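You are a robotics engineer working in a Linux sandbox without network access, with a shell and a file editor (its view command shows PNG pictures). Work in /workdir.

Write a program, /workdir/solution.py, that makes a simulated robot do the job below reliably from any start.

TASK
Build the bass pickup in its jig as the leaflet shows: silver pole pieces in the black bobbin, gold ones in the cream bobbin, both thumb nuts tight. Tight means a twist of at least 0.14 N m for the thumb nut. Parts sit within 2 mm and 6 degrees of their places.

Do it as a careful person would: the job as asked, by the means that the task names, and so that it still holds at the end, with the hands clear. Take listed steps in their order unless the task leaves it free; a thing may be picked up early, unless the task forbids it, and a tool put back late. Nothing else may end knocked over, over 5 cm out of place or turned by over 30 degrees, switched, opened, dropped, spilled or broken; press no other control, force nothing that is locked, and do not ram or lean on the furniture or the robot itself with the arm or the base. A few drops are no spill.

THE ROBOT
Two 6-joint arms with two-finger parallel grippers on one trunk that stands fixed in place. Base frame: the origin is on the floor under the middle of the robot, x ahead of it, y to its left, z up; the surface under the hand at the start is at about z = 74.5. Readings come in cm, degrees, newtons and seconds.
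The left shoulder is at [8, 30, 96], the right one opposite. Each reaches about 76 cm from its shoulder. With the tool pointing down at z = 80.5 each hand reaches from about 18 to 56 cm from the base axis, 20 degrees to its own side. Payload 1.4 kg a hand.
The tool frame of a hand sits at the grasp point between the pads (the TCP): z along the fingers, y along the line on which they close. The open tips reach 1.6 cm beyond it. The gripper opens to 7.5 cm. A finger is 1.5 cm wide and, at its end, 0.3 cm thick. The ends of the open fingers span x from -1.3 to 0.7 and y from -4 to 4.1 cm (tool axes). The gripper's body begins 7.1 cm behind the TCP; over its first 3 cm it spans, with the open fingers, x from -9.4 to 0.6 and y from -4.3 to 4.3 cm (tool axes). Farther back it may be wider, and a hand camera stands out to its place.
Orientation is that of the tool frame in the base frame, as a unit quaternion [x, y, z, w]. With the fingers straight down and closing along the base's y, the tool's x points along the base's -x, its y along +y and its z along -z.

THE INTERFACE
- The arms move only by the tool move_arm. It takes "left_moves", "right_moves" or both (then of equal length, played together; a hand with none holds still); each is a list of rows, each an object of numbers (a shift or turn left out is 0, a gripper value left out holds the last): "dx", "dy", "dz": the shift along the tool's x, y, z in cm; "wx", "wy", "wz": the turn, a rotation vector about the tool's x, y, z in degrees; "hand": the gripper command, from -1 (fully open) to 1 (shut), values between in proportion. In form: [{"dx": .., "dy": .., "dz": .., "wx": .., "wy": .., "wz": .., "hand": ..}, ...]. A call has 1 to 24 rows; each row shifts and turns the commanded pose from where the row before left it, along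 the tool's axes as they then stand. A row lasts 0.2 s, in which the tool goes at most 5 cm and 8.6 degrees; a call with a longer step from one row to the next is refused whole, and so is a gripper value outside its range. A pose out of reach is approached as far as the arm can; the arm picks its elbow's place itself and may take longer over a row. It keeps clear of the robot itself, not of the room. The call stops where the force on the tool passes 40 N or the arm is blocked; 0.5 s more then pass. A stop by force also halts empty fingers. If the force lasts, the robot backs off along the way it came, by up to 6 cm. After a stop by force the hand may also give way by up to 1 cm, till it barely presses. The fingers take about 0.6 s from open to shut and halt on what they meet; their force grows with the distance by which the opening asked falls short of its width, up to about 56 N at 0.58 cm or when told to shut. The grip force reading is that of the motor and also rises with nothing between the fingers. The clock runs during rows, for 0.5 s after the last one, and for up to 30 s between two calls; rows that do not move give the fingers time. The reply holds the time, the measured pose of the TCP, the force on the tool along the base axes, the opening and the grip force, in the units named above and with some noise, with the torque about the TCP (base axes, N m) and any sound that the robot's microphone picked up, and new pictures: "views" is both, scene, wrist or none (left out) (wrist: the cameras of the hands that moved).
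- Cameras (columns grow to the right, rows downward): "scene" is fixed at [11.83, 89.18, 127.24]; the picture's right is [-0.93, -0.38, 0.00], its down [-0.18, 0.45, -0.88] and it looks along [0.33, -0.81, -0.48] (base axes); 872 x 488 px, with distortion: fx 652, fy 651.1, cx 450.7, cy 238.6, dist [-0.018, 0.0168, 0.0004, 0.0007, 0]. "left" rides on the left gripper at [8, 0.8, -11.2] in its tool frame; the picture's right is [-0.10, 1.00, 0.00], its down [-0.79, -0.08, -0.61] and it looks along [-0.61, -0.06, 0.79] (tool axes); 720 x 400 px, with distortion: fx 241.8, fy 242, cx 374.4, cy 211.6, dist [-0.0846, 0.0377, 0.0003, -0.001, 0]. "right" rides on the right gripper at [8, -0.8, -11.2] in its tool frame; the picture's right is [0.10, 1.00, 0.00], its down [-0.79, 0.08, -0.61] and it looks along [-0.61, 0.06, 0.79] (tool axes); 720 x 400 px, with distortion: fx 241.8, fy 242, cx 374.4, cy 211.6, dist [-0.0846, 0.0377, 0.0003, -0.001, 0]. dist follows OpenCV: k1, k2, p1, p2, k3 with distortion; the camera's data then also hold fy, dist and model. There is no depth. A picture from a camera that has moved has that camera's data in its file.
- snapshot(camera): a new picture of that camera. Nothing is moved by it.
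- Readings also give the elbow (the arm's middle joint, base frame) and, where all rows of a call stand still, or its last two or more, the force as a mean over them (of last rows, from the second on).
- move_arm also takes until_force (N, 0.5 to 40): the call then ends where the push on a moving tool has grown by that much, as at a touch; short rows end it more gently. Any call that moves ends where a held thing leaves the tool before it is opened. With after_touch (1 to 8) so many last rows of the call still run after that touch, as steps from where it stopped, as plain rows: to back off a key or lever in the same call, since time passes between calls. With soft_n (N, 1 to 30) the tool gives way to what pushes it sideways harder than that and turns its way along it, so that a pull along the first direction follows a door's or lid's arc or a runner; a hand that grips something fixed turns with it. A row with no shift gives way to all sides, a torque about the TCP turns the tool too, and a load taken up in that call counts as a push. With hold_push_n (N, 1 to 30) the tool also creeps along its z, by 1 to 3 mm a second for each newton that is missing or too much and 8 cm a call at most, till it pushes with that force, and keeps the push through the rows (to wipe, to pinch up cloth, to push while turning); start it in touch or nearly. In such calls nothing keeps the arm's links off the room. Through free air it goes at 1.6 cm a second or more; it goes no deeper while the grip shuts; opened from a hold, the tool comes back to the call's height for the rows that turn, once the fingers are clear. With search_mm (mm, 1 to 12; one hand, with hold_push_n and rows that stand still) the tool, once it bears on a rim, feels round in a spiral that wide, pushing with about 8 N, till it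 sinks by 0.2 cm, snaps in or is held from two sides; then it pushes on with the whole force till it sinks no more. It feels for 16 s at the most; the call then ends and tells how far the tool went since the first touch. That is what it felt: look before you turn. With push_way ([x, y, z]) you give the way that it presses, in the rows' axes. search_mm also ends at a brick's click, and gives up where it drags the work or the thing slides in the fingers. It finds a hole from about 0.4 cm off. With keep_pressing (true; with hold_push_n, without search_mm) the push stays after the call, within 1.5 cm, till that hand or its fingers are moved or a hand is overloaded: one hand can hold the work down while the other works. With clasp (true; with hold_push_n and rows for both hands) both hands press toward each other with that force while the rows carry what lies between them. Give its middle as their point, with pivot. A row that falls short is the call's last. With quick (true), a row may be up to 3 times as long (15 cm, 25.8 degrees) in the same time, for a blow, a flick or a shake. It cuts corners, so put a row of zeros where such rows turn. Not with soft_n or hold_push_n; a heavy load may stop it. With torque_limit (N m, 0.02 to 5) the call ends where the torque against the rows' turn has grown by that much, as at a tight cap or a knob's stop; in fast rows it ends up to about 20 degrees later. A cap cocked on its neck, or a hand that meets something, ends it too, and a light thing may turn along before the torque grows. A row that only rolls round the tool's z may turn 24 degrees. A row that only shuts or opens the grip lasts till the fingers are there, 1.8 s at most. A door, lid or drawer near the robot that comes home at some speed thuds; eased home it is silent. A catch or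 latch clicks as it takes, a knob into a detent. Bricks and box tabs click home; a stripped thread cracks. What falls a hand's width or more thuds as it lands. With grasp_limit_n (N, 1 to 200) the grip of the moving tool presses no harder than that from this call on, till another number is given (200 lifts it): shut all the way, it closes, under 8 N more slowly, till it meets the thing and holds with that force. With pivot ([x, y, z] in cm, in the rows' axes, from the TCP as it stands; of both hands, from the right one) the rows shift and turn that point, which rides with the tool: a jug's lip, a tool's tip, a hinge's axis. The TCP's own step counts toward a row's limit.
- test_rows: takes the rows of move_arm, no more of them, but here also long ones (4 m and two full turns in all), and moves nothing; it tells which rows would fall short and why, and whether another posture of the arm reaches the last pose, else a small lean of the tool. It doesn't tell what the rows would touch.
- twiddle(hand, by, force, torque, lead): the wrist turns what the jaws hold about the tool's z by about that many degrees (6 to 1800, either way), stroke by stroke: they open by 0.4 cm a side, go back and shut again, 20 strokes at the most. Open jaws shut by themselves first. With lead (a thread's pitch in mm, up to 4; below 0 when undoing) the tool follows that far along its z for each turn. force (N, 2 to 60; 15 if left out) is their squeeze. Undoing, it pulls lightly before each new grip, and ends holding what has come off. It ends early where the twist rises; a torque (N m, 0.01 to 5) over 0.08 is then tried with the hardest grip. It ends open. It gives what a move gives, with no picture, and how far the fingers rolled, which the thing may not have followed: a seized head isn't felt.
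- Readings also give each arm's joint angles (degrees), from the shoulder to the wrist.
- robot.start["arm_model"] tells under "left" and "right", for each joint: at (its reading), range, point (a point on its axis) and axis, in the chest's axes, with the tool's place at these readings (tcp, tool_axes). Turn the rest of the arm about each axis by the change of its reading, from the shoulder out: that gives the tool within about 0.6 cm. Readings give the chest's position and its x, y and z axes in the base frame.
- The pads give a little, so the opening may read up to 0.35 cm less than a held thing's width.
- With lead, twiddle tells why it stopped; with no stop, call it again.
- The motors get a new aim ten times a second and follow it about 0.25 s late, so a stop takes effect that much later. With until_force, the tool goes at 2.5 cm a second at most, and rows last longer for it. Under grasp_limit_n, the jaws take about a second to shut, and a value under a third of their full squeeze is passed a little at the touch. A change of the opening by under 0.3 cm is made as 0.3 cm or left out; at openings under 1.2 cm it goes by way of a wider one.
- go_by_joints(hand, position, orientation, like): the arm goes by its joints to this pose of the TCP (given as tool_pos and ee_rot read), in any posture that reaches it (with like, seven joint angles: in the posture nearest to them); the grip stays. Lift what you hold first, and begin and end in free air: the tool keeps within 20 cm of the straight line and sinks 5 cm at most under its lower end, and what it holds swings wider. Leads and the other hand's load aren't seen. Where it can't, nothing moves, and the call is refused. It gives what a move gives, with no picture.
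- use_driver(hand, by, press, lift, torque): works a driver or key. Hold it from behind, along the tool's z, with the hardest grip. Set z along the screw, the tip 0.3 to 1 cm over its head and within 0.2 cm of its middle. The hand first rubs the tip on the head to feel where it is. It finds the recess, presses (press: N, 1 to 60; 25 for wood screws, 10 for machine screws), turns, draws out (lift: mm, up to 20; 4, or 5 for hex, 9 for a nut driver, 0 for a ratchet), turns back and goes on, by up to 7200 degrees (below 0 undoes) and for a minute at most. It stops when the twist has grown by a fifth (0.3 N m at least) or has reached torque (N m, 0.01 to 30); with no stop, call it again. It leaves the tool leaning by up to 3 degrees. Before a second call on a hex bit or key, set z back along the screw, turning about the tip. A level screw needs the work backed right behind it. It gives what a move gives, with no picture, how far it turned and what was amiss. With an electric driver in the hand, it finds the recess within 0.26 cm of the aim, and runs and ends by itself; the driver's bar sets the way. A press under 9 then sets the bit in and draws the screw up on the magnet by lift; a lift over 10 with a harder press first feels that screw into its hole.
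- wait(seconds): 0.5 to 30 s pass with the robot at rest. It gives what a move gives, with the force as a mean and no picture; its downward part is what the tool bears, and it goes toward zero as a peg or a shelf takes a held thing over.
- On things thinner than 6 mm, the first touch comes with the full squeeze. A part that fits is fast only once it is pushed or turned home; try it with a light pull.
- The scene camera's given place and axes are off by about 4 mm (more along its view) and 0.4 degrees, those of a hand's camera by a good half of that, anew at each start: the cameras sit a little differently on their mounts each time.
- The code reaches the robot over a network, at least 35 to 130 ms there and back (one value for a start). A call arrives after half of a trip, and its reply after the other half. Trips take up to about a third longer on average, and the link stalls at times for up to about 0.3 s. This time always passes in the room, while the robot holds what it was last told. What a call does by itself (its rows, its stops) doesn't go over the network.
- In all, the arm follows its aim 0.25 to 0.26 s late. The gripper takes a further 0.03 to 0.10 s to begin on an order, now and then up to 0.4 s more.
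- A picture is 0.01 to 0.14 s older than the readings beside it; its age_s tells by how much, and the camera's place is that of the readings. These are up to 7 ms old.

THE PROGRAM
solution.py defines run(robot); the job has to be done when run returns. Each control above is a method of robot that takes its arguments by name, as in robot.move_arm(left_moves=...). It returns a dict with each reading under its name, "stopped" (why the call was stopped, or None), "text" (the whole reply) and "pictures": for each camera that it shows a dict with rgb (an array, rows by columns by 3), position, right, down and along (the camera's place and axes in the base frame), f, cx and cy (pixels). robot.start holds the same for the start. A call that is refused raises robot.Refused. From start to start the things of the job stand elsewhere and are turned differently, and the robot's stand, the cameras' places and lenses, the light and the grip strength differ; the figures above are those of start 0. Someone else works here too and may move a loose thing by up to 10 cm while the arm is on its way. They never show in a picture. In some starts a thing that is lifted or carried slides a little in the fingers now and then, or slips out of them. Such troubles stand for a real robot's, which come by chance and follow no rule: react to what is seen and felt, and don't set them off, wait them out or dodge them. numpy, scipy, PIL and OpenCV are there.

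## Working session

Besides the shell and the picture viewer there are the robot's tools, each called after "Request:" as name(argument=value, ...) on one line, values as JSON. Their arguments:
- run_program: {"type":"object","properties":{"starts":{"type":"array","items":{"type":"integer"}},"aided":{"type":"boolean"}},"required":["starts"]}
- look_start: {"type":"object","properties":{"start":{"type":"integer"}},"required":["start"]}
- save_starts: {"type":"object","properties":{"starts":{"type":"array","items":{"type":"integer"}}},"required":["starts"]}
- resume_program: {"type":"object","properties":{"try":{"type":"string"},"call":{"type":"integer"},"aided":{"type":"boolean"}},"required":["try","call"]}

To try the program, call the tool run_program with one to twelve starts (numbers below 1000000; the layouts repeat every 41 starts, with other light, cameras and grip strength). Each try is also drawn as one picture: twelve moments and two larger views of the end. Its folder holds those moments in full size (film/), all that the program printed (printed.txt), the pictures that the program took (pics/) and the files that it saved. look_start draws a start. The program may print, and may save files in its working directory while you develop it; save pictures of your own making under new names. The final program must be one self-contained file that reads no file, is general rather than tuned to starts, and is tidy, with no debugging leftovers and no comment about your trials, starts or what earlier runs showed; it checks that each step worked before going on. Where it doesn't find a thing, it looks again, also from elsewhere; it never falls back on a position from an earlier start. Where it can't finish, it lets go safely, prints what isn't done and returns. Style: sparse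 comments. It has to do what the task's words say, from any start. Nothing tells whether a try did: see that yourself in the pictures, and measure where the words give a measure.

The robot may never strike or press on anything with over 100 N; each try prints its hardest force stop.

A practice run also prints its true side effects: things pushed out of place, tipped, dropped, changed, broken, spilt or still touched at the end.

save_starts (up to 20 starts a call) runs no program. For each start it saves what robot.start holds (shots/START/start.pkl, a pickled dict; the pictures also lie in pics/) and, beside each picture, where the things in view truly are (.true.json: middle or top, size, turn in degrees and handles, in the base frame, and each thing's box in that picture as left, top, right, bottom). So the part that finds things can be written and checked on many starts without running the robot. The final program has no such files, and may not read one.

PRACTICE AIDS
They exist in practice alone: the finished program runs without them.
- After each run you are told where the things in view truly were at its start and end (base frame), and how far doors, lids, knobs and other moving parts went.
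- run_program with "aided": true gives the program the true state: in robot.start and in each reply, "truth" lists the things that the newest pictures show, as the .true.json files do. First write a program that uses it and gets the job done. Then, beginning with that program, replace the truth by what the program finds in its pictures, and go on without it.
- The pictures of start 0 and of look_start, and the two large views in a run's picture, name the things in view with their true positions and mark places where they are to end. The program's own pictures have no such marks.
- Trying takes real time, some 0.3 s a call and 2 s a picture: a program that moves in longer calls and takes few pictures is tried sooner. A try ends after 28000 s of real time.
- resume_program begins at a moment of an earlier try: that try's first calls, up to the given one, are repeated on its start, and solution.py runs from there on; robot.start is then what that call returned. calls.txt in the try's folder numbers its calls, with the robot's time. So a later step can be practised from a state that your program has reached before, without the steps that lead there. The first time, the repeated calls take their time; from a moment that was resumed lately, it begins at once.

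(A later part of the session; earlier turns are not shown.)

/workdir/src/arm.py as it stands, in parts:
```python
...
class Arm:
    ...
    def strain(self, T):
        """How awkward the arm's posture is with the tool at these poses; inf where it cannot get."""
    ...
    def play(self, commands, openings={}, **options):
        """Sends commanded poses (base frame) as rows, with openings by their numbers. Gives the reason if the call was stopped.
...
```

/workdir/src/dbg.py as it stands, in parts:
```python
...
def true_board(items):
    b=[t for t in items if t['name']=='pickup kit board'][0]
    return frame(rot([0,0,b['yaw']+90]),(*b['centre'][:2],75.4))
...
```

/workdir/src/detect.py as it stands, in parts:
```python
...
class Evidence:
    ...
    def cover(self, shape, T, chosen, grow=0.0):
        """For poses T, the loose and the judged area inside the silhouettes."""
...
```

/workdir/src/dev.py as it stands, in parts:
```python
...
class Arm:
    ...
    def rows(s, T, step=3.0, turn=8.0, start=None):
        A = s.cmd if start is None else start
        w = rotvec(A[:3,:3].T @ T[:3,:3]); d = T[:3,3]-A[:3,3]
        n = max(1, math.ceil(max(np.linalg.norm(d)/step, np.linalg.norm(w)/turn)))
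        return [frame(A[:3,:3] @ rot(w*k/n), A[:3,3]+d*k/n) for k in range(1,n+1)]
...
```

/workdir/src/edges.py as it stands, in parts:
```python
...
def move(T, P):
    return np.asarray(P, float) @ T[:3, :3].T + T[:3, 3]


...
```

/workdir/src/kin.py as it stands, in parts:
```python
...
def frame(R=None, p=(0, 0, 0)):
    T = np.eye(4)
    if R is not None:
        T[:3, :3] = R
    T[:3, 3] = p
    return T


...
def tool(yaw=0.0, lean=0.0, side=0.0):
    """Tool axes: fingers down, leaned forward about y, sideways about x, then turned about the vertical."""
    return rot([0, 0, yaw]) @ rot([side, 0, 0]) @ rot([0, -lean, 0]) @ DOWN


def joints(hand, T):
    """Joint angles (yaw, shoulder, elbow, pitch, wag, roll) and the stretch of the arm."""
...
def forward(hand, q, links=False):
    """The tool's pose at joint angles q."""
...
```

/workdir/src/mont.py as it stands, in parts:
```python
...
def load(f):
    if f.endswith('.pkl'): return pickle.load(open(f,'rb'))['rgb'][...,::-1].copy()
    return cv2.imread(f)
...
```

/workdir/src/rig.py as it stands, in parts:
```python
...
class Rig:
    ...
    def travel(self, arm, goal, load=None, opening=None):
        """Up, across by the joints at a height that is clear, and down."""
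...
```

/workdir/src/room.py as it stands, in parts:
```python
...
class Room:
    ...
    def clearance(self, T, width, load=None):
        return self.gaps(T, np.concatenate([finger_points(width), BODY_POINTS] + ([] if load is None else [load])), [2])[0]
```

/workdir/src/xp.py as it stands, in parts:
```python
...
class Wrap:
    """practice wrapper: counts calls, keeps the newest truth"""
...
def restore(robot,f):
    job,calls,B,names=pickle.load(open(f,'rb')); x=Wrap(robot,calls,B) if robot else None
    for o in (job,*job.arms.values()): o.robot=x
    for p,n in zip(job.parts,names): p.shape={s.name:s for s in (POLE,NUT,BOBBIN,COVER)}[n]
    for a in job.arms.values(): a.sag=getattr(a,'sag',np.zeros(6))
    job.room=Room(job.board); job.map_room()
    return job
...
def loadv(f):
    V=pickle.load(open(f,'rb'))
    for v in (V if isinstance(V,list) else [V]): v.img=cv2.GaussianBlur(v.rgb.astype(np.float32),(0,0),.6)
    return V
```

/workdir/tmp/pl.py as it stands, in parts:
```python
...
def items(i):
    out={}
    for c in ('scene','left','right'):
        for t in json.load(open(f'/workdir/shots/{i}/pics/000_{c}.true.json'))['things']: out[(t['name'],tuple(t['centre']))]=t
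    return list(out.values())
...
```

```bash
cd /workdir; ./lg 044 . 260
```

```text
route nut [ -0.93 -25.34   0.99] right cost 1.3 direct 1.3 to [-0.03 -6.14  4.5 ] [0. 0. 1.] G [ 0. 50.  0.] [0.8  0.   1.57]
  refit nut share 0.59 [-0.12  0.03 -1.19  0.    0.17 -0.  ] [386] TRUE[ 0.02 -0.22  0.01] t80 y67 #515
  off [ 0.17 -0.67 -0.66  0.29  0.33 -3.74] [ 10.49  33.2  101.88  25.79  31.4   58.9 ]
  refit nut share 0.53 [-0.09  0.03 -0.23  0.03  0.1   0.  ] [311] TRUE[-0.01 -0.32  0.  ] t80 y67 #517
  off [-0.07 -0.2  -0.29 -0.02  0.2  -0.02] [ 10.63  37.93 104.1   17.89  31.21  58.  ]
  refit nut share 0.56 [-0.06  0.02 -0.    0.01  0.01 -0.  ] [297] TRUE[-0.01 -0.33  0.01] t80 y67 #519
  off [-0.02 -0.17  0.13  0.08  0.05  0.13] [ 11.    37.79 104.59  17.1   30.9   57.2 ]
  closed 2.06 2.15
  refit nut share 0.60 [-0.05  0.01  0.57 -0.02  0.01 -0.  ] [352] TRUE[-0.05 -0.35  0.01] t80 y67 #521
  in hand [-0.84  0.02  1.52] [ 0.77 -0.01 -0.64]
carry cost [0.85]
  held nut share 0.52 [-0.01  0.42 -0.02  0.01 -0.03  0.01] 375 TRUE[ 0.04 -0.04  0.2 ] t2 y66 #525
  held nut share 0.57 [0.01 0.25 0.01 0.   0.   0.  ] 363 TRUE[-0.04  0.04  0.18] t1 y66 #527
    aim 0.16 [ 0.17  0.    0.   -0.    0.    0.  ] [-0.02 -0.02 -0.14  0.08 -0.01 -0.01]
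    aim 0.18 [0.18 0.   0.   0.   0.   0.76] [ 0.05  0.03 -0.07 -0.09 -0.01  0.7 ]
    aim 0.16 [0.13 0.   0.   0.   0.   1.35] [-0.01 -0.08  0.11  0.2  -0.01  1.6 ]
    aim 0.14 [ 0.14  0.    0.   -0.36  0.    0.  ] [ 0.08  0.01 -0.1  -0.1   0.01  0.  ]
    aim 0.06 [ 0.07  0.    0.    0.    0.   -1.17] [ 0.02  0.03  0.2  -0.28 -0.06 -0.99]
    aim 0.06 [0.06 0.   0.   0.   0.   0.  ] [-0.04 -0.    0.    0.5  -0.    0.4 ]
    aim 0.14 [ 0.08  0.    0.   -0.5   0.    0.  ] [ 0.01  0.03 -0.01 -0.02 -0.02 -0.01]
    aim 0.13 [ 0.08  0.    0.   -0.47  0.    0.  ] [ 0.03 -0.08  0.03 -0.19 -0.01  0.  ]
    aim 0.10 [ 0.07  0.    0.   -0.33  0.    0.  ] [-0.02  0.1  -0.1  -0.6   0.01 -0.1 ]
    aim 0.14 [0.07 0.   0.   0.38 0.   0.  ] [ 0.01 -0.05  0.07  0.99  0.02  0.2 ]
  peck left 0.19 d1 0.13 felt 0.14 seen 0.17 shares 0.31 0.57 T [-0.21 -0.82  0.94 -0.17 -0.1  -0.14] rim [-0.06 -0.76  0.94 -0.17 -0.14 -0.  ] true TRUE[-0.17 -0.16  0.  ] t0 y67 #539 [  20.5    59.41   73.85   30.83   51.21 -106.59]
  held nut share 0.56 [ 0.01  0.17  0.01  0.   -0.    0.  ] 359 TRUE[ 0.   -0.02  0.03] t0 y67 #541
    aim 0.23 [ 0.09  0.    0.   -0.87  0.    0.  ] [ 0.11  0.13  0.01 -1.28  0.04 -0.09]
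    aim 0.16 [0.12 0.   0.   0.3  0.   0.  ] [ 0.18  0.07  0.08 -0.01  0.   -0.  ]
    aim 0.15 [0.11 0.   0.   0.   0.   1.61] [ 0.04  0.2  -0.01  0.07 -0.05  1.29]
    aim 0.12 [ 0.15  0.    0.    0.    0.   -0.98] [ 0.12  0.09  0.01 -0.09  0.01 -0.6 ]
    aim 0.13 [0.11 0.   0.   0.   0.   1.13] [ 0.06  0.01  0.07  0.18 -0.    1.29]
    aim 0.12 [ 0.12  0.    0.   -0.31  0.    0.  ] [ 0.13  0.09  0.3  -0.9  -0.    0.  ]
    aim 0.11 [0.06 0.   0.   0.29 0.   0.  ] [ 0.04  0.14  0.15 -0.04 -0.04 -0.02]
    aim 0.13 [0.08 0.   0.   0.3  0.   0.  ] [0.02 0.12 0.04 0.02 0.01 0.01]
    aim 0.12 [0.09 0.   0.   0.   0.   1.42] [ 0.16  0.11  0.1  -0.4  -0.01  1.  ]
    aim 0.08 [0.06 0.   0.   0.   0.   1.11] [ 0.05  0.07  0.08 -0.01  0.01  1.  ]
  peck left 0.12 d1 0.26 felt 0.25 seen 0.26 shares 0.31 0.46 T [ 1.2  -5.62  3.78 -0.16 -0.1  -0.25] rim [ 1.37 -5.59  3.79 -0.19 -0.18 -0.  ] true TRUE[-0.17 -0.06 -0.2 ] t5 y70 #565 [  20.28   59.51   74.74   28.12   51.11 -102.19]
  held nut share 0.47 [-0.02  0.16 -0.02  0.   -0.01  0.  ] 405 TRUE[ 0.    0.11 -0.21] t5 y70 #567
    aim 0.13 [ 0.14  0.    0.   -0.33  0.    0.  ] [ 0.16  0.12  0.36 -0.56  0.01 -0.09]
    aim 0.09 [ 0.11  0.    0.    0.    0.   -1.43] [ 0.11  0.12  0.09  0.11  0.04 -0.79]
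    aim 0.16 [ 0.1   0.    0.   -0.57  0.    0.  ] [ 0.09  0.12 -0.   -0.41 -0.01 -0.  ]
    aim 0.10 [ 0.1   0.    0.   -0.28  0.    0.  ] [ 0.12  0.1   0.22 -0.49  0.01  0.  ]
    aim 0.08 [ 0.09  0.    0.    0.    0.   -1.25] [ 0.07  0.12  0.09 -0.11  0.08 -0.8 ]
    aim 0.09 [ 0.1   0.    0.    0.    0.   -0.68] [ 0.1   0.1  -0.01  0.39 -0.   -0.1 ]
    aim 0.14 [ 0.1   0.    0.   -0.49  0.    0.  ] [ 0.07  0.14  0.25 -0.78 -0.01  0.01]
    aim 0.10 [ 0.12  0.    0.    0.    0.   -0.97] [ 0.13  0.11 -0.01 -0.01 -0.01 -0.6 ]
    aim 0.09 [ 0.11  0.    0.    0.    0.   -1.26] [ 0.05  0.13  0.06 -0.17  0.01 -0.79]
    aim 0.11 [ 0.12  0.    0.   -0.    0.    0.  ] [ 0.11  0.1   0.46 -0.82 -0.01 -0.01]
  peck left 0.12 d1 0.31 felt 0.27 seen 0.45 shares 0.54 0.33 T [ 1.6  -4.19  1.85 -0.11 -0.11 -0.27] rim [ 1.49 -4.27  1.85 -0.19 -0.14 -0.  ] true TRUE[-0.07 -0.06 -0.5 ] t3 y67 #591 [  20.39   59.3    76.26   25.88   51.29 -105.21]
  held nut share 0.34 [-0.02 -0.38 -0.02 -0.02 -0.01 -0.02] 392 TRUE[ 0.12  0.11 -0.5 ] t3 y67 #593
    aim 0.15 [ 0.11  0.    0.   -0.56  0.    0.  ] [ 0.08  0.1   0.14 -0.07  0.01 -0.29]
    aim 0.12 [ 0.08  0.    0.   -0.45  0.    0.  ] [ 0.07  0.07  0.1  -0.13  0.05 -0.28]
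    aim 0.14 [ 0.08  0.    0.   -0.56  0.    0.  ] [ 0.02  0.13  0.07 -0.2   0.02 -0.1 ]
    aim 0.14 [ 0.11  0.    0.   -0.49  0.    0.  ] [ 0.18  0.13  0.01 -0.1  -0.01 -0.1 ]
    aim 0.15 [ 0.09  0.    0.   -0.59  0.    0.  ] [-0.03  0.17 -0.01 -0.1   0.02 -0.1 ]
    aim 0.15 [ 0.13  0.    0.   -0.49  0.    0.  ] [ 0.11  0.12  0.12 -0.19  0.1  -0.3 ]
    aim 0.16 [ 0.12  0.    0.   -0.56  0.    0.  ] [ 0.09  0.15 -0.01 -0.21 -0.03 -0.11]
    aim 0.11 [ 0.08  0.    0.   -0.39  0.    0.  ] [-0.01  0.09  0.08 -0.11  0.08 -0.  ]
    aim 0.12 [ 0.07  0.    0.   -0.46  0.    0.  ] [ 0.01  0.16  0.01 -0.01  0.08 -0.  ]
    aim 0.11 [ 0.09  0.    0.   -0.35  0.    0.  ] [ 0.06  0.07  0.07 -0.15  0.05 -0.18]
  peck left 0.12 d1 0.23 felt 0.11 seen 0.60 shares 0.57 0.39 T [ 0.75 -2.34  0.07 -0.11 -0.15 -0.11] rim [ 0.73 -2.34  0.07 -0.12 -0.13 -0.  ] true TRUE[-0.07 -0.06 -0.6 ] t1 y66 #617 [  20.46   59.2    76.74   25.52   51.21 -107.89]
  held nut share 0.39 [-0.  0. -0.  0.  0.  0.] 391 TRUE[ 0.14  0.07 -0.61] t0 y66 #619
    aim 0.13 [ 0.11  0.    0.   -0.46  0.    0.  ] [ 0.09  0.14  0.05 -0.08 -0.    0.01]
    aim 0.12 [ 0.09  0.    0.   -0.41  0.    0.  ] [ 0.07  0.09  0.   -0.1  -0.   -0.1 ]
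    aim 0.11 [ 0.09  0.    0.   -0.35  0.    0.  ] [ 0.08  0.09  0.07 -0.11 -0.01 -0.1 ]
    aim 0.13 [ 0.1   0.    0.   -0.45  0.    0.  ] [ 0.09  0.08  0.03 -0.14 -0.02 -0.11]
    aim 0.12 [ 0.1   0.    0.   -0.43  0.    0.  ] [ 0.05  0.09  0.02 -0.19  0.   -0.1 ]
    aim 0.13 [ 0.1   0.    0.   -0.44  0.    0.  ] [ 0.08  0.1   0.04 -0.18  0.01  0.01]
    aim 0.14 [ 0.12  0.    0.   -0.47  0.    0.  ] [ 0.11  0.16 -0.06 -0.13  0.   -0.01]
    aim 0.12 [ 0.11  0.    0.   -0.38  0.    0.  ] [ 0.07  0.11 -0.01 -0.09  0.04  0.01]
    aim 0.12 [ 0.11  0.    0.   -0.35  0.    0.  ] [ 0.11  0.09  0.01 -0.09  0.01  0.  ]
    aim 0.12 [ 0.1   0.    0.   -0.39  0.    0.  ] [ 0.09  0.16 -0.03 -0.11  0.01 -0.1 ]
  peck left 0.12 d1 0.11 felt 0.02 seen 0.59 shares 0.51 0.36 T [ 0.66 -1.82 -0.41 -0.09 -0.12 -0.02] rim [ 0.7  -1.82 -0.41 -0.1  -0.13 -0.  ] true TRUE[ 0.03 -0.06 -0.6 ] t0 y65 #642 [  20.54   59.16   76.87   25.39   51.21 -108.7 ]
  held nut share 0.37 [-0.   -0.17 -0.   -0.04 -0.01 -0.03] 381 TRUE[ 0.12  0.12 -0.6 ] t0 y65 #644
    aim 0.19 [ 0.18  0.    0.   -0.6   0.    0.  ] [ 0.15  0.14  0.08 -0.3   0.12 -0.1 ]
    aim 0.16 [ 0.13  0.    0.   -0.58  0.    0.  ] [ 0.04  0.1  -0.   -0.1  -0.01 -0.  ]
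    aim 0.16 [ 0.14  0.    0.   -0.54  0.    0.  ] [ 0.06  0.12  0.05 -0.15  0.05 -0.08]
    aim 0.17 [ 0.13  0.    0.   -0.62  0.    0.  ] [ 0.06  0.13 -0.01 -0.11 -0.02 -0.11]
    aim 0.17 [ 0.15  0.    0.   -0.55  0.    0.  ] [ 0.15  0.2  -0.01 -0.21  0.   -0.2 ]
    aim 0.13 [ 0.1   0.    0.   -0.48  0.    0.  ] [ 0.02  0.09  0.07 -0.16  0.03 -0.09]
    aim 0.14 [ 0.1  0.   0.  -0.5  0.   0. ] [ 0.03  0.11  0.06 -0.02 -0.01 -0.01]
    aim 0.15 [ 0.12  0.    0.   -0.55  0.    0.  ] [ 0.06  0.09 -0.02 -0.11 -0.01 -0.1 ]
    aim 0.15 [ 0.12  0.    0.   -0.54  0.    0.  ] [ 0.09  0.17  0.04 -0.19 -0.02 -0.1 ]
    aim 0.15 [ 0.12  0.    0.   -0.54  0.    0.  ] [ 0.06  0.06  0.04 -0.16  0.03 -0.09]
  peck left 0.14 d1 0.13 felt 0.02 seen 0.57 shares 0.50 0.39 T [ 0.66 -1.73 -0.6  -0.09 -0.16 -0.02] rim [ 0.59 -1.72 -0.6  -0.1  -0.19 -0.  ] true TRUE[ 0.03  0.04 -0.6 ] t0 y65 #667 [  20.51   59.12   77.11   25.     51.39 -109.  ]
  held nut share 0.38 [ 0.03 -0.14  0.04  0.    0.    0.  ] 383 TRUE[ 0.13  0.23 -0.61] t0 y65 #669
    aim 0.20 [ 0.19  0.    0.   -0.62  0.    0.  ] [ 0.12  0.2   0.03 -0.28  0.11 -0.09]
    aim 0.19 [ 0.18  0.    0.   -0.56  0.    0.  ] [ 0.16  0.05 -0.02 -0.12 -0.02 -0.01]
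    aim 0.18 [ 0.16  0.    0.   -0.59  0.    0.  ] [ 0.08  0.15 -0.01 -0.19  0.03 -0.09]
    aim 0.18 [ 0.15  0.    0.   -0.61  0.    0.  ] [ 0.08  0.09  0.   -0.1   0.   -0.1 ]
    aim 0.19 [ 0.17  0.    0.   -0.61  0.    0.  ] [ 0.11  0.11  0.09 -0.31 -0.01 -0.1 ]
    aim 0.19 [ 0.15  0.    0.   -0.67  0.    0.  ] [ 0.08  0.14 -0.01 -0.11 -0.02 -0.11]
    aim 0.18 [ 0.15  0.    0.   -0.61  0.    0.  ] [ 0.07  0.19  0.03 -0.3   0.08 -0.1 ]
    aim 0.14 [ 0.12  0.    0.   -0.51  0.    0.  ] [-0.03  0.08  0.12 -0.09  0.01  0.01]
    aim 0.18 [ 0.16  0.    0.   -0.59  0.    0.  ] [ 0.13  0.12  0.14 -0.18  0.11  0.01]
    aim 0.17 [ 0.14  0.    0.   -0.58  0.    0.  ] [ 0.09  0.1   0.   -0.08 -0.05  0.01]
  peck left 0.16 d1 0.12 felt -0.00 seen 0.56 shares 0.50 0.37 T [ 0.7  -1.57 -0.86 -0.11 -0.17  0.  ] rim [ 0.58 -1.62 -0.87 -0.11 -0.17 -0.  ] true TRUE[ 0.03  0.04 -0.6 ] t0 y65 #692 [  20.4   59.    77.6   24.3   51.6 -109.5]
  held nut share 0.37 [-0.02 -0.13 -0.02 -0.   -0.   -0.  ] 385 TRUE[ 0.14  0.23 -0.61] t0 y65 #694
    aim 0.19 [ 0.15  0.    0.   -0.68  0.    0.  ] [ 0.14  0.11  0.09 -0.21 -0.   -0.  ]
    aim 0.18 [ 0.12  0.    0.   -0.68  0.    0.  ] [ 0.12  0.1  -0.02 -0.11 -0.02 -0.11]
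    aim 0.16 [ 0.11  0.    0.   -0.58  0.    0.  ] [ 0.05  0.11  0.18 -0.35  0.12 -0.19]
    aim 0.18 [ 0.14  0.    0.   -0.62  0.    0.  ] [ 0.07  0.01  0.07 -0.12 -0.02 -0.01]
    aim 0.16 [ 0.09  0.    0.   -0.63  0.    0.  ] [ 0.07  0.11  0.07 -0.26  0.01 -0.09]
    aim 0.16 [ 0.1   0.    0.   -0.61  0.    0.  ] [ 0.11  0.07  0.08 -0.11 -0.09 -0.  ]
    aim 0.15 [ 0.09  0.    0.   -0.6   0.    0.  ] [ 0.08  0.15  0.17 -0.51  0.21 -0.1 ]
    aim 0.14 [ 0.06  0.    0.   -0.58  0.    0.  ] [ 0.06  0.09 -0.01 -0.1  -0.   -0.1 ]
    aim 0.14 [ 0.06  0.    0.   -0.57  0.    0.  ] [ 0.05  0.13  0.03 -0.17  0.04 -0.09]
    aim 0.15 [ 0.06  0.    0.   -0.63  0.    0.  ] [ 0.1   0.13 -0.04 -0.13 -0.03 -0.01]
  peck left 0.13 d1 0.11 felt 0.00 seen 0.50 shares 0.45 0.35 T [ 0.88 -1.58 -1.13 -0.11 -0.15 -0.  ] rim [ 0.82 -1.63 -1.13 -0.11 -0.17 -0.  ] true TRUE[ 0.03  0.04 -0.6 ] t0 y65 #717 [  20.43   58.91   78.12   23.41   51.91 -110.  ]
  held nut share 0.35 [-0.01  0.01 -0.01 -0.01 -0.01 -0.01] 390 TRUE[ 0.15  0.24 -0.6 ] t0 y65 #719
    aim 0.20 [ 0.16  0.    0.   -0.73  0.    0.  ] [ 0.17  0.15  0.04 -0.19 -0.    0.  ]
    aim 0.18 [ 0.12  0.    0.   -0.72  0.    0.  ] [ 0.11  0.11  0.02 -0.09 -0.09 -0.1 ]
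    aim 0.18 [ 0.12  0.    0.   -0.7   0.    0.  ] [ 0.1   0.11  0.07 -0.16 -0.08 -0.09]
    aim 0.18 [ 0.1   0.    0.   -0.72  0.    0.  ] [ 0.    0.13  0.05 -0.34  0.07 -0.01]
    aim 0.15 [ 0.11  0.    0.   -0.57  0.    0.  ] [0.06 0.09 0.06 0.04 0.12 0.11]
    aim 0.17 [ 0.11  0.    0.   -0.66  0.    0.  ] [ 0.09  0.11  0.01 -0.1   0.01  0.  ]
    aim 0.19 [ 0.1   0.    0.   -0.76  0.    0.  ] [ 0.04  0.15 -0.04 -0.13 -0.03 -0.01]
    aim 0.18 [ 0.1   0.    0.   -0.72  0.    0.  ] [ 0.03  0.06  0.05 -0.12  0.   -0.01]
    aim 0.18 [ 0.11  0.    0.   -0.7   0.    0.  ] [ 0.09  0.12  0.01 -0.2  -0.01  0.  ]
    aim 0.16 [ 0.1   0.    0.   -0.61  0.    0.  ] [-0.    0.07  0.14 -0.27  0.13 -0.09]
  peck left 0.17 d1 0.11 felt 0.01 seen 0.49 shares 0.46 0.33 T [ 1.07 -1.5  -1.32 -0.12 -0.18 -0.01] rim [ 1.04 -1.53 -1.32 -0.13 -0.19  0.  ] true TRUE[ 0.03  0.04 -0.6 ] t0 y64 #742 [  20.4    58.89   78.4    22.91   52.11 -110.3 ]
  held nut share 0.35 [-0.01 -0.06 -0.01  0.    0.    0.  ] 396 TRUE[ 0.16  0.24 -0.61] t0 y64 #744
    aim 0.20 [ 0.14  0.    0.   -0.77  0.    0.  ] [ 0.18  0.1   0.11 -0.39  0.1  -0.1 ]
    aim 0.19 [ 0.08  0.    0.   -0.77  0.    0.  ] [ 0.09  0.13 -0.01 -0.11 -0.02 -0.1 ]
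    aim 0.17 [ 0.08  0.    0.   -0.68  0.    0.  ] [ 0.07  0.12  0.05 -0.18  0.   -0.09]
    aim 0.17 [ 0.07  0.    0.   -0.7   0.    0.  ] [ 0.11  0.03  0.08 -0.22 -0.02 -0.21]
    aim 0.16 [ 0.05  0.    0.   -0.66  0.    0.  ] [-0.02  0.15  0.11 -0.4   0.18 -0.1 ]
    aim 0.17 [ 0.03  0.    0.   -0.68  0.    0.  ] [-0.01  0.15 -0.01 -0.11 -0.03 -0.11]
    aim 0.17 [ 0.1   0.    0.   -0.68  0.    0.  ] [ 0.17  0.13  0.04 -0.19 -0.01  0.  ]
    aim 0.15 [ 0.06  0.    0.   -0.61  0.    0.  ] [ 0.02  0.12  0.03 -0.09  0.01  0.  ]
    aim 0.16 [ 0.08  0.    0.   -0.65  0.    0.  ] [ 0.2   0.09  0.03 -0.18  0.02 -0.09]
    aim 0.17 [ 0.05  0.    0.   -0.71  0.    0.  ] [ 0.08  0.13  0.01 -0.2  -0.   -0.1 ]
  peck left 0.13 d1 0.07 felt 0.00 seen 0.45 shares 0.45 0.39 T [ 1.44 -1.48 -1.55 -0.12 -0.17 -0.  ] rim [ 1.34 -1.55 -1.55 -0.1  -0.11 -0.  ] true TRUE[ 0.03  0.04 -0.6 ] t0 y64 #767 [  20.42   58.85   78.9    22.01   52.53 -110.79]
Traceback (most recent call last):
  File "solution.py", line 10, in run
    j.start_nut(p,j.studs[k]); save(j,'nut%d'%k); break
    ~~~~~~~~~~~^^^^^^^^^^^^^^
  File "/workdir/src/job.py", line 124, in start_nut
    self.engage(pose, [stud[:3, 3] + (0, 0, 0.65)], 0.6)
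    ~~~~~~~~~~~^^^^^^^^^^^^^^^^^^^^^^^^^^^^^^^^^^^^^^^^^
  File "/workdir/src/job.py", line 100, in engage
    raise Trouble(f"the {shape.name} will not go on")
rig.Trouble: the nut will not go on
```

```bash
cd /workdir; ls runs/044*/ | head -20; sed -n 523,570p runs/044*/calls.txt | cut -c1-220; cat tmp/sv.py
```

```text
calls.txt
film
film.png
log.txt
pics
printed.txt
solution.py
v0515.view
v0517.view
v0519.view
v0521.view
v0525.view
v0527.view
v0539.view
v0541.view
v0565.view
v0567.view
v0591.view
v0593.view
v0617.view
523 694.8 s move_arm
524 696.4 s move_arm
525 696.5 s snapshot
526 697.7 s move_arm
527 697.7 s snapshot
528 698.7 s move_arm
529 699.6 s move_arm
530 700.4 s move_arm
531 701.3 s move_arm
532 702.2 s move_arm
533 703.1 s move_arm
534 703.9 s move_arm
535 704.8 s move_arm
536 705.6 s move_arm
537 706.4 s move_arm
538 707.6 s move_arm
539 707.7 s snapshot
540 708.8 s move_arm
541 708.9 s snapshot
542 710.0 s move_arm
543 710.8 s move_arm
544 712.0 s move_arm
545 712.9 s move_arm
546 713.9 s move_arm
547 714.7 s move_arm
548 715.7 s move_arm
549 716.5 s move_arm
550 717.5 s move_arm
551 718.5 s move_arm
552 719.6 s move_arm
553 720.4 s move_arm
554 721.6 s move_arm
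555 722.5 s move_arm
556 723.6 s move_arm
557 724.5 s move_arm
558 725.5 s move_arm
559 726.3 s move_arm
560 727.3 s move_arm
561 728.1 s move_arm
562 729.1 s move_arm
563 730.1 s move_arm
564 731.1 s move_arm
565 731.2 s snapshot
566 732.4 s move_arm
567 732.4 s snapshot
568 733.5 s move_arm
569 734.4 s move_arm
570 735.3 s move_arm
import sys; sys.path.insert(0,'/workdir/src')
from xp import *
# sv.py run centre half cols calls...
run=sys.argv[1]; c=eval(sys.argv[2]); half=float(sys.argv[3]); cols=int(sys.argv[4])
mont([overlay(loadv('/workdir/runs/%s/v%04d.view'%(run,int(k)))[0],[],c,half,1320//cols if cols>2 else 500,raw=True) for k in sys.argv[5:]],cols,labels=sys.argv[5:])
```

```bash
cd /workdir; python3 tmp/sv.py 044_start0 "(0,-6.1,4.4)" 3.5 4 525 527 539 541 565 567 591 617; python3 - <<'E'
import sys; sys.path.insert(0,'/workdir/src')
from xp import *
for k in (515,517,519,521,525,527,539,541,565,567,591,593,617):
    v=loadv('runs/044_start0/v%04d.view'%k)[0]
    B=true_board(v.truth) if any(t['name']=='pickup kit board' for t in v.truth) else B
    n=[t for t in v.truth if t['name']=='thumb nut']
    print(k,v.tool[:3,3],v.f,[(move(inv(B),t['centre']),t['tilt']) for t in n], v.q)
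E
```

```text
515 [ -1.62 -26.9    5.75] [241.69 241.89] [(array([ -0.9, -25.4,   1. ]), 80), (array([ -2.9, -10.1,   1. ]), 80)] [ 10.49  33.2  101.88  25.79  31.4   58.9 ]
517 [ -1.29 -26.67   2.03] [241.66 241.86] [(array([ -0.9, -25.4,   1. ]), 80), (array([ -2.9, -10.1,   1. ]), 80)] [ 10.63  37.93 104.1   17.89  31.21  58.  ]
519 [ -1.38 -26.51   1.88] [241.63 241.83] [(array([ -0.9, -25.4,   1. ]), 80), (array([ -2.9, -10.1,   1. ]), 80)] [ 11.    37.79 104.59  17.1   30.9   57.2 ]
521 [ -1.36 -26.51   1.84] [241.61 241.81] [(array([ -1. , -25.4,   1. ]), 80), (array([ -2.9, -10.1,   1. ]), 80)] [ 10.99  37.8  104.72  16.91  30.9   57.3 ]
525 [ 0.28 -6.8   8.51] [241.6 241.8] [(array([ 0.2, -6.2,  7.1]), 2), (array([ -2.9, -10.1,   1. ]), 80)] [  20.36   57.43   74.02   31.31   52.3  -108.5 ]
527 [ 0.26 -6.85  6.95] [241.6 241.8] [(array([ 0.1, -6.2,  5.5]), 1), (array([ -2.9, -10.1,   1. ]), 80)] [  20.44   59.1    73.79   30.59   51.3  -108.3 ]
539 [-0.09 -6.85  6.58] [241.6 241.8] [(array([-0.2, -6.3,  5.1]), 0), (array([ -2.9, -10.1,   1. ]), 80)] [  20.5    59.41   73.85   30.83   51.21 -106.59]
541 [-0.09 -6.85  6.56] [241.61 241.81] [(array([-0.2, -6.3,  5.1]), 0), (array([ -2.9, -10.1,   1. ]), 80)] [  20.42   59.34   73.78   30.87   51.18 -106.61]
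565 [-0.18 -6.84  6.33] [241.61 241.8 ] [(array([-0.2, -6.2,  4.9]), 5), (array([ -2.9, -10.1,   1. ]), 80)] [  20.28   59.51   74.74   28.12   51.11 -102.19]
567 [-0.15 -6.83  6.34] [241.6 241.8] [(array([-0.2, -6.2,  4.9]), 5), (array([ -2.9, -10.1,   1. ]), 80)] [  20.3    59.32   74.72   28.11   51.1  -102.2 ]
591 [-0.07 -6.78  6.06] [241.6 241.8] [(array([-0.1, -6.2,  4.6]), 3), (array([ -2.9, -10.1,   1. ]), 80)] [  20.39   59.3    76.26   25.88   51.29 -105.21]
593 [-0.07 -6.78  6.07] [241.6 241.8] [(array([-0.1, -6.2,  4.6]), 3), (array([ -2.9, -10.1,   1. ]), 80)] [  20.39   59.12   76.19   25.99   51.29 -105.2 ]
617 [ 0.03 -6.77  5.96] [241.6 241.8] [(array([-0.1, -6.2,  4.5]), 1), (array([ -2.9, -10.1,   1. ]), 80)] [  20.46   59.2    76.74   25.52   51.21 -107.89]
```

View /workdir/tmp/m.png

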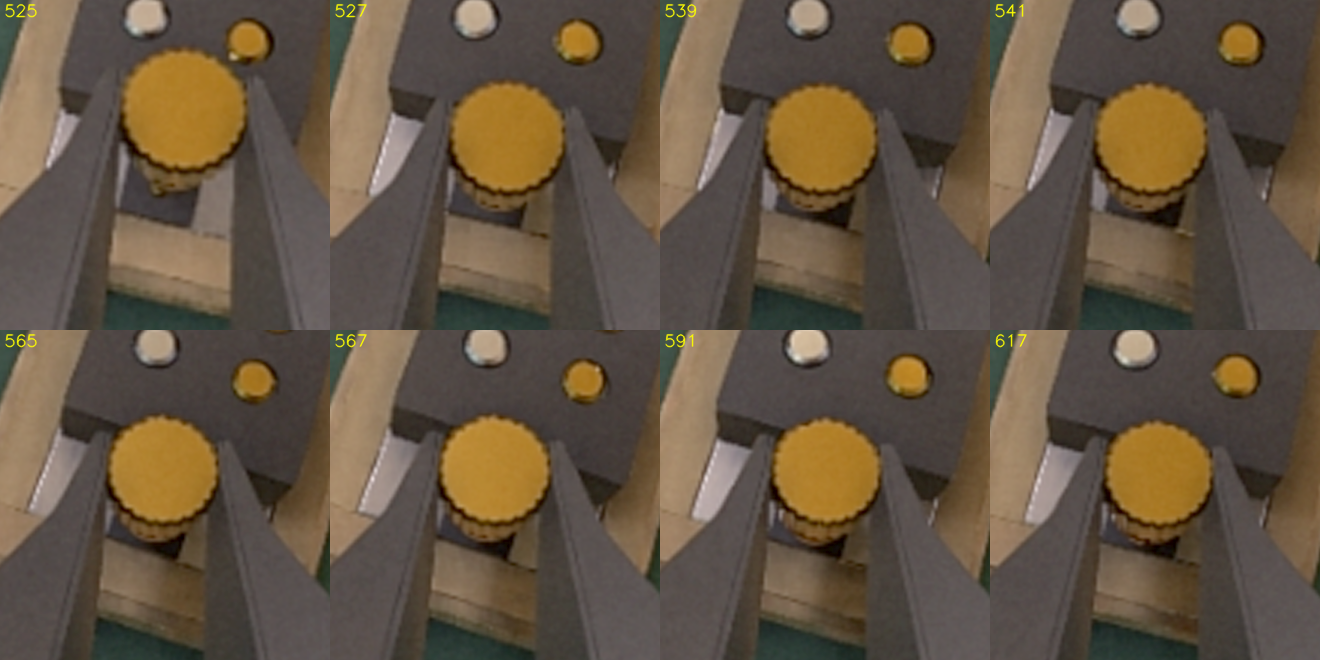

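```bash
cd /workdir; cat > solution.py <<'E'
import sys
sys.path.insert(0,'/workdir/src')
from xp import *
def run(robot):
    B=pickle.load(open('/workdir/runs/043_start0/cover.state','rb'))[2]
    x=Wrap(robot,539,B); r=robot.start
    r=x.wait(seconds=0.5)
    for k in range(9):
        R=Rotation.from_quat(r['right_ee_rot']).as_matrix(); d=R.T@[0,0,.4]
        r=x.move_arm(right_moves=[dict(dx=d[0],dy=d[1],dz=d[2])],views='wrist')
        print(k,r['right_tool_pos'],r['right_ft_force'],[(move(inv(B),t['centre']),t['tilt']) for t in x.truth if t['name'] in('thumb nut','pickup baseplate')])
    sys.stdout=x.out
E
```

```text
(no output)
```

Request:
resume_program(try="044_start0", call=539, aided=true)

```text
start 0: the program ran to its end; ended at 716 s after 10 calls; force stops 0; side effects: bp nut is still touched; picture: runs/045_start0/film.png
truly, at the start (base frame, cm): wound bobbin middle [38.6, 30.0, 76.0], turned 79.0 degrees; pole piece middle [47.1, 21.5, 76.5], turned -180.0 degrees; pole piece middle [35.7, -21.8, 75.6], turned 71.0 degrees; pole piece middle [48.8, 47.9, 75.6], turned 6.0 degrees; pole piece middle [37.8, 20.1, 76.5], turned 158.0 degrees; wound bobbin middle [57.3, 14.7, 76.0], turned 99.0 degrees; pole piece middle [28.6, -11.8, 75.6], turned -88.0 degrees; pole piece middle [30.2, 2.8, 75.6], turned -21.0 degrees; pole piece middle [42.8, 3.8, 76.5], turned 109.0 degrees; pole piece middle [29.2, 14.9, 75.6], turned -11.0 degrees; bass pickup cover middle [60.7, -8.7, 76.4], turned -115.0 degrees; thumb nut middle [48.6, -15.4, 76.4], turned -23.0 degrees; thumb nut middle [46.4, -0.1, 76.5], turned 63.0 degrees; pickup baseplate middle [49.5, 10.0, 78.2], turned -90.0 degrees; pickup kit board middle [49.5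, 10.0, 76.1], turned -90.0 degrees; yellow band t-shirt middle [51.2, 60.8, 78.0], its own corners (two of the hem, then the upper outer ends) [[55.4, 63.4, 74.6], [51.5, 59.7, 74.6], [39.9, 63.5, 74.6], [48.2, 64.4, 74.6]], the middle of its top edge [48.1, 62.9, 80.3], 16% lying open
truly, at the end (base frame, cm): wound bobbin middle [48.3, 9.9, 78.3], turned 90.0 degrees; pole piece middle [48.2, 10.9, 78.8], turned 159.0 degrees; pole piece middle [48.3, 7.1, 78.8], turned 7.0 degrees; pole piece middle [48.2, 9.0, 78.8], turned 168.0 degrees; pole piece middle [48.3, 12.8, 78.8], turned -146.0 degrees; wound bobbin middle [50.6, 9.9, 78.3], turned 90.0 degrees; pole piece middle [50.6, 9.0, 78.8], turned -37.0 degrees; pole piece middle [50.6, 10.9, 78.8], turned 164.0 degrees; pole piece middle [50.6, 7.1, 78.8], turned 99.0 degrees; pole piece middle [50.6, 12.8, 78.8], turned 149.0 degrees; bass pickup cover middle [49.5, 9.9, 78.7], turned -90.0 degrees; thumb nut middle [48.5, 3.5, 81.6], turned 157.0 degrees; thumb nut middle [46.6, -0.1, 76.4], turned 27.0 degrees; pickup baseplate middle [49.5, 9.9, 78.2], turned -90.0 degrees; pickup kit board middle [49.5, 10.0, 76.1], turned -90.0 degrees; pickup leaflet middle [78.0, 10.0, 87.8], turned -90.0 degrees
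truly, parts that move: piano eighth octave c key slides from 0 (shut) to 10 (open) mm: -0 at the start, -0 to -0 on the way, -0 at the end
```

```bash
cd /workdir; ./lg 045 . 260
```

```text
0 [49.12, 2.76, 83.33] [0.0, 0.6, 0.6] [(array([-0.2, -6.3,  5.1]), 0), (array([ -2.9, -10.1,   1. ]), 80), (array([ 0. , -0.1,  2.8]), 0)]
1 [49.15, 2.75, 83.39] [2.9, 1.3, -1.4] [(array([-0.2, -6.3,  5.1]), 0), (array([ -2.9, -10.1,   1. ]), 80), (array([ 0. , -0.1,  2.8]), 0)]
2 [49.1, 2.79, 83.38] [-1.0, -0.9, 0.0] [(array([-0.2, -6.3,  5.1]), 0), (array([ -2.9, -10.1,   1. ]), 80), (array([ 0. , -0.1,  2.8]), 0)]
3 [48.95, 2.68, 83.39] [0.3, 0.9, -1.6] [(array([-0.4, -6.3,  5.1]), 1), (array([ -2.9, -10.1,   1. ]), 80), (array([ 0. , -0.1,  2.8]), 0)]
4 [48.77, 2.7, 83.45] [2.9, 0.7, -2.2] [(array([-0.6, -6.4,  5.1]), 1), (array([ -2.9, -10.1,   1. ]), 80), (array([ 0. , -0.1,  2.8]), 0)]
5 [48.61, 2.63, 83.6] [6.4, 2.5, -4.2] [(array([-0.8, -6.5,  5.2]), 2), (array([ -2.9, -10.1,   1. ]), 80), (array([ 0. , -0.1,  2.8]), 0)]
6 [48.59, 2.56, 83.91] [1.0, -0.5, -2.2] [(array([-0.9, -6.5,  5.6]), 2), (array([ -2.9, -10.1,   1. ]), 80), (array([ 0. , -0.1,  2.8]), 0)]
7 [48.63, 2.62, 84.42] [2.6, 0.9, -2.1] [(array([-0.8, -6.5,  6.1]), 2), (array([ -2.9, -10.1,   1. ]), 80), (array([ 0. , -0.1,  2.8]), 0)]
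8 [48.44, 2.58, 84.55] [3.1, 0.2, -3.0] [(array([-1. , -6.5,  6.2]), 3), (array([ -2.9, -10.1,   1. ]), 80), (array([ 0. , -0.1,  2.8]), 0)]
```

```bash
cd /workdir; python3 - <<'E'
import sys; sys.path.insert(0,'/workdir/src')
from xp import *
j=restore(None,'runs/043_start0/cover.state')
for h,a in j.arms.items(): print(h,a.lag,a.sag,a.x[6:24])
E
cat > solution.py <<'E'
import sys
sys.path.insert(0,'/workdir/src')
from xp import *
def run(robot):
    x=Wrap(robot); rng=np.random.default_rng(int(robot.start['left_tool_pos'][0]*100))
    j=Rig(x); rows=[]
    for hand in HANDS:
        arm=j.use(hand); s=SIDE[hand]
        for k in range(9):
            while True:
                T=inv(j.board)@frame(tool(rng.uniform(-60,60),rng.uniform(0,50)),(rng.uniform(28,64),s*rng.uniform(0,40),rng.uniform(85,88)))
                if np.isfinite(arm.strain(T[None])[0]) and j.room.clearance(T[None],7.5)[0]>4: break
            j.travel(arm,T); q0=arm.q.copy()
            for sign in (1,-1,-1,1,1,-1):
                sg=sign*np.array([1,1,-1,1,1,1]); before=arm.q.copy()
                c=arm.q+sg*(arm.lag+np.array([.5,.9,.8,.8,.8,.8]))
                arm.play([forward(hand,(c+arm.q)/2),forward(hand,c)]); rows.append((hand,before,joints(hand,arm.command)[0],arm.q.copy()))
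    pickle.dump(rows,open('fr.pkl','wb'))
    sys.stdout=x.out
E
```

```text
left [0.21 0.95 0.39 0.36 0.51 0.38] [ 0.04 -0.06 -0.22  0.19 -0.02 -0.06] [ 0.42 -0.46  0.27 -1.26 -1.14  0.9   0.    0.05  0.    0.4   0.8   0.   -0.16 -0.04 -0.   -0.02 -0.07 -0.04]
right [0.26 0.86 0.49 0.45 0.52 0.35] [-0.02 -0.02 -0.14  0.04  0.    0.06] [ 1.12 -0.58 -0.85  3.92 -3.27  0.36  0.    0.02  0.18  0.42  1.39  0.   -0.15 -0.04 -0.02 -0.01 -0.05 -0.06]
```

Request:
run_program(starts=[0,4,7], aided=true)

```text
start 0: the program ran to its end; ended at 165 s after 130 calls; force stops 0; side effects: none; picture: runs/046_start0/film.png
truly, at the start (base frame, cm): wound bobbin middle [38.6, 30.0, 76.0], turned 79.0 degrees; pole piece middle [47.1, 21.5, 76.5], turned -180.0 degrees; pole piece middle [35.7, -21.8, 75.6], turned 71.0 degrees; pole piece middle [48.8, 47.9, 75.6], turned 6.0 degrees; pole piece middle [37.8, 20.1, 76.5], turned 158.0 degrees; wound bobbin middle [57.3, 14.7, 76.0], turned 99.0 degrees; pole piece middle [28.6, -11.8, 75.6], turned -88.0 degrees; pole piece middle [30.2, 2.8, 75.6], turned -21.0 degrees; pole piece middle [42.8, 3.8, 76.5], turned 109.0 degrees; pole piece middle [29.2, 14.9, 75.6], turned -11.0 degrees; bass pickup cover middle [60.7, -8.7, 76.4], turned -115.0 degrees; thumb nut middle [48.6, -15.4, 76.4], turned -23.0 degrees; thumb nut middle [46.4, -0.1, 76.5], turned 63.0 degrees; pickup baseplate middle [49.5, 10.0, 78.2], turned -90.0 degrees; pickup kit board middle [49.5, 10.0, 76.1], turned -90.0 degrees; yellow band t-shirt middle [51.2, 60.8, 78.0], its own corners (two of the hem, then the upper outer ends) [[55.4, 63.4, 74.6], [51.5, 59.7, 74.6], [39.9, 63.5, 74.6], [48.2, 64.4, 74.6]], the middle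 of its top edge [48.1, 62.9, 80.3], 16% lying open
truly, at the end (base frame, cm): wound bobbin middle [38.6, 30.0, 76.0], turned 79.0 degrees; pole piece middle [47.1, 21.5, 76.5], turned -180.0 degrees; pole piece middle [35.7, -21.8, 75.6], turned 71.0 degrees; pole piece middle [48.8, 47.9, 75.6], turned 6.0 degrees; pole piece middle [37.8, 20.1, 76.5], turned 158.0 degrees; wound bobbin middle [57.3, 14.7, 76.0], turned 99.0 degrees; pole piece middle [28.6, -11.8, 75.6], turned -88.0 degrees; pole piece middle [30.2, 2.8, 75.6], turned -21.0 degrees; pole piece middle [42.8, 3.8, 76.5], turned 109.0 degrees; pole piece middle [29.2, 14.9, 75.6], turned -11.0 degrees; bass pickup cover middle [60.7, -8.7, 76.4], turned -115.0 degrees; thumb nut middle [48.6, -15.4, 76.4], turned -23.0 degrees; thumb nut middle [46.4, -0.1, 76.5], turned 63.0 degrees; piano eighth octave c key middle [62.6, -52.5, 72.7], slid to -0.0 (shut 0.0, open 1.0); piano seventh octave b key middle [64.7, -51.9, 72.7], slid to -0.0 (shut 0.0, open 1.0); piano seventh octave a key middle [67.3, -50.9, 72.7], slid to -0.0 (shut 0.0, open 1.0)
truly, parts that move: piano seventh octave a key slides from 0 (shut) to 10 (open) mm: -0 at the start, -0 to -0 on the way, -0 at the end; piano seventh octave b key slides from 0 (shut) to 10 (open) mm: -0 at the start, -0 to -0 on the way, -0 at the end; piano seventh octave g key slides from 0 (shut) to 10 (open) mm: -0 at the start, -0 to -0 on the way, -0 at the end; piano eighth octave c key slides from 0 (shut) to 10 (open) mm: -0 at the start, -0 to -0 on the way, -0 at the end

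start 4: the program ran to its end; ended at 165 s after 130 calls; force stops 0; side effects: none; picture: runs/046_start4/film.png
truly, at the start (base frame, cm): wound bobbin middle [36.9, 18.5, 75.1], turned 74.0 degrees; pole piece middle [50.1, 17.6, 76.5], turned 116.0 degrees; pole piece middle [50.0, -9.8, 76.5], turned -54.0 degrees; pole piece middle [50.9, 35.0, 76.5], turned 107.0 degrees; pole piece middle [48.5, 39.3, 75.6], turned -161.0 degrees; wound bobbin middle [74.9, 14.6, 75.1], turned -91.0 degrees; pole piece middle [47.6, -25.0, 76.5], turned 12.0 degrees; pole piece middle [49.8, -19.5, 76.5], turned 112.0 degrees; pole piece middle [47.3, -11.6, 76.5], turned 25.0 degrees; pole piece middle [56.4, 15.9, 76.5], turned -161.0 degrees; bass pickup cover middle [68.4, -10.0, 76.4], turned 172.0 degrees; thumb nut middle [43.7, 4.0, 75.6], turned -26.0 degrees; thumb nut middle [57.2, -15.4, 76.5], turned -52.0 degrees; pickup baseplate middle [59.5, 5.0, 78.2], turned -90.0 degrees; pickup kit board middle [59.5, 5.0, 76.1], turned -90.0 degrees
truly, at the end (base frame, cm): wound bobbin middle [36.9, 18.5, 75.1], turned 74.0 degrees; pole piece middle [50.1, 17.6, 76.5], turned 116.0 degrees; pole piece middle [50.0, -9.8, 76.5], turned -54.0 degrees; pole piece middle [50.9, 35.0, 76.5], turned 107.0 degrees; pole piece middle [48.5, 39.3, 75.6], turned -161.0 degrees; wound bobbin middle [74.9, 14.6, 75.1], turned -91.0 degrees; pole piece middle [47.6, -25.0, 76.5], turned 12.0 degrees; pole piece middle [49.8, -19.5, 76.5], turned 112.0 degrees; pole piece middle [47.3, -11.6, 76.5], turned 25.0 degrees; pole piece middle [56.4, 15.9, 76.5], turned -161.0 degrees; bass pickup cover middle [68.4, -10.0, 76.4], turned 172.0 degrees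; thumb nut middle [43.7, 4.0, 75.6], turned -26.0 degrees; thumb nut middle [57.2, -15.4, 76.5], turned -52.0 degrees; piano eighth octave c key middle [72.6, -57.5, 72.7], slid to -0.0 (shut 0.0, open 1.0); piano seventh octave b key middle [74.7, -56.9, 72.7], slid to -0.0 (shut 0.0, open 1.0); piano seventh octave a key middle [77.3, -55.9, 72.7], slid to -0.0 (shut 0.0, open 1.0)
truly, parts that move: piano eighth octave c key slides from 0 (shut) to 10 (open) mm: -0 at the start, -0 to -0 on the way, -0 at the end; piano seventh octave b key slides from 0 (shut) to 10 (open) mm: -0 at the start, -0 to -0 on the way, -0 at the end; piano seventh octave a key slides from 0 (shut) to 10 (open) mm: -0 at the start, -0 to -0 on the way, -0 at the end

start 7: the program ran to its end; ended at 174 s after 130 calls; force stops 0; side effects: none; picture: runs/046_start7/film.png
truly, at the start (base frame, cm): wound bobbin middle [42.9, 9.0, 76.0], turned -161.0 degrees; pole piece middle [46.5, 16.4, 76.5], turned 176.0 degrees; pole piece middle [44.2, -22.3, 76.5], turned -176.0 degrees; pole piece middle [44.5, 31.9, 76.5], turned -132.0 degrees; pole piece middle [52.0, 39.4, 75.6], turned 114.0 degrees; wound bobbin middle [64.4, 10.8, 76.0], turned -158.0 degrees; pole piece middle [42.6, -9.4, 76.5], turned -167.0 degrees; pole piece middle [42.0, -4.7, 76.5], turned 80.0 degrees; pole piece middle [43.5, -15.3, 76.5], turned -75.0 degrees; pole piece middle [40.0, 18.8, 75.6], turned 88.0 degrees; bass pickup cover middle [63.4, -1.4, 76.4], turned 82.0 degrees; thumb nut middle [54.2, -11.5, 76.9], turned -90.0 degrees; thumb nut middle [52.3, -21.1, 76.5], turned 82.0 degrees; pickup baseplate middle [54.5, 5.0, 78.2], turned -90.0 degrees; pickup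 kit board middle [54.5, 5.0, 76.1], turned -90.0 degrees
truly, at the end (base frame, cm): wound bobbin middle [42.9, 9.0, 76.0], turned -161.0 degrees; pole piece middle [46.5, 16.4, 76.5], turned 176.0 degrees; pole piece middle [44.2, -22.3, 76.5], turned -176.0 degrees; pole piece middle [44.5, 31.9, 76.5], turned -132.0 degrees; pole piece middle [52.0, 39.4, 75.6], turned 114.0 degrees; wound bobbin middle [64.4, 10.8, 76.0], turned -158.0 degrees; pole piece middle [42.6, -9.4, 76.5], turned -167.0 degrees; pole piece middle [42.0, -4.7, 76.5], turned 80.0 degrees; pole piece middle [43.5, -15.3, 76.5], turned -75.0 degrees; pole piece middle [40.0, 18.8, 75.6], turned 88.0 degrees; bass pickup cover middle [63.4, -1.4, 76.4], turned 82.0 degrees; thumb nut middle [52.3, -21.1, 76.5], turned 82.0 degrees; pickup baseplate middle [54.5, 5.0, 78.2], turned -90.0 degrees; pickup kit board middle [54.5, 5.0, 76.1], turned -90.0 degrees; yellow band t-shirt middle [56.2, 55.8, 78.0], its own corners (two of the hem, then the upper outer ends) [[60.4, 58.5, 74.6], [56.4, 54.8, 74.6], [44.9, 58.5, 74.6], [53.2, 59.4, 74.6]], the middle of its top edge [53.0, 57.9, 80.3], 16% lying open
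truly, parts that move: piano eighth octave c key slides from 0 (shut) to 10 (open) mm: -0 at the start, -0 to -0 on the way, -0 at the end; piano seventh octave b key slides from 0 (shut) to 10 (open) mm: -0 at the start, -0 to -0 on the way, -0 at the end; piano seventh octave a key slides from 0 (shut) to 10 (open) mm: -0 at the start, -0 to -0 on the way, -0 at the end
```

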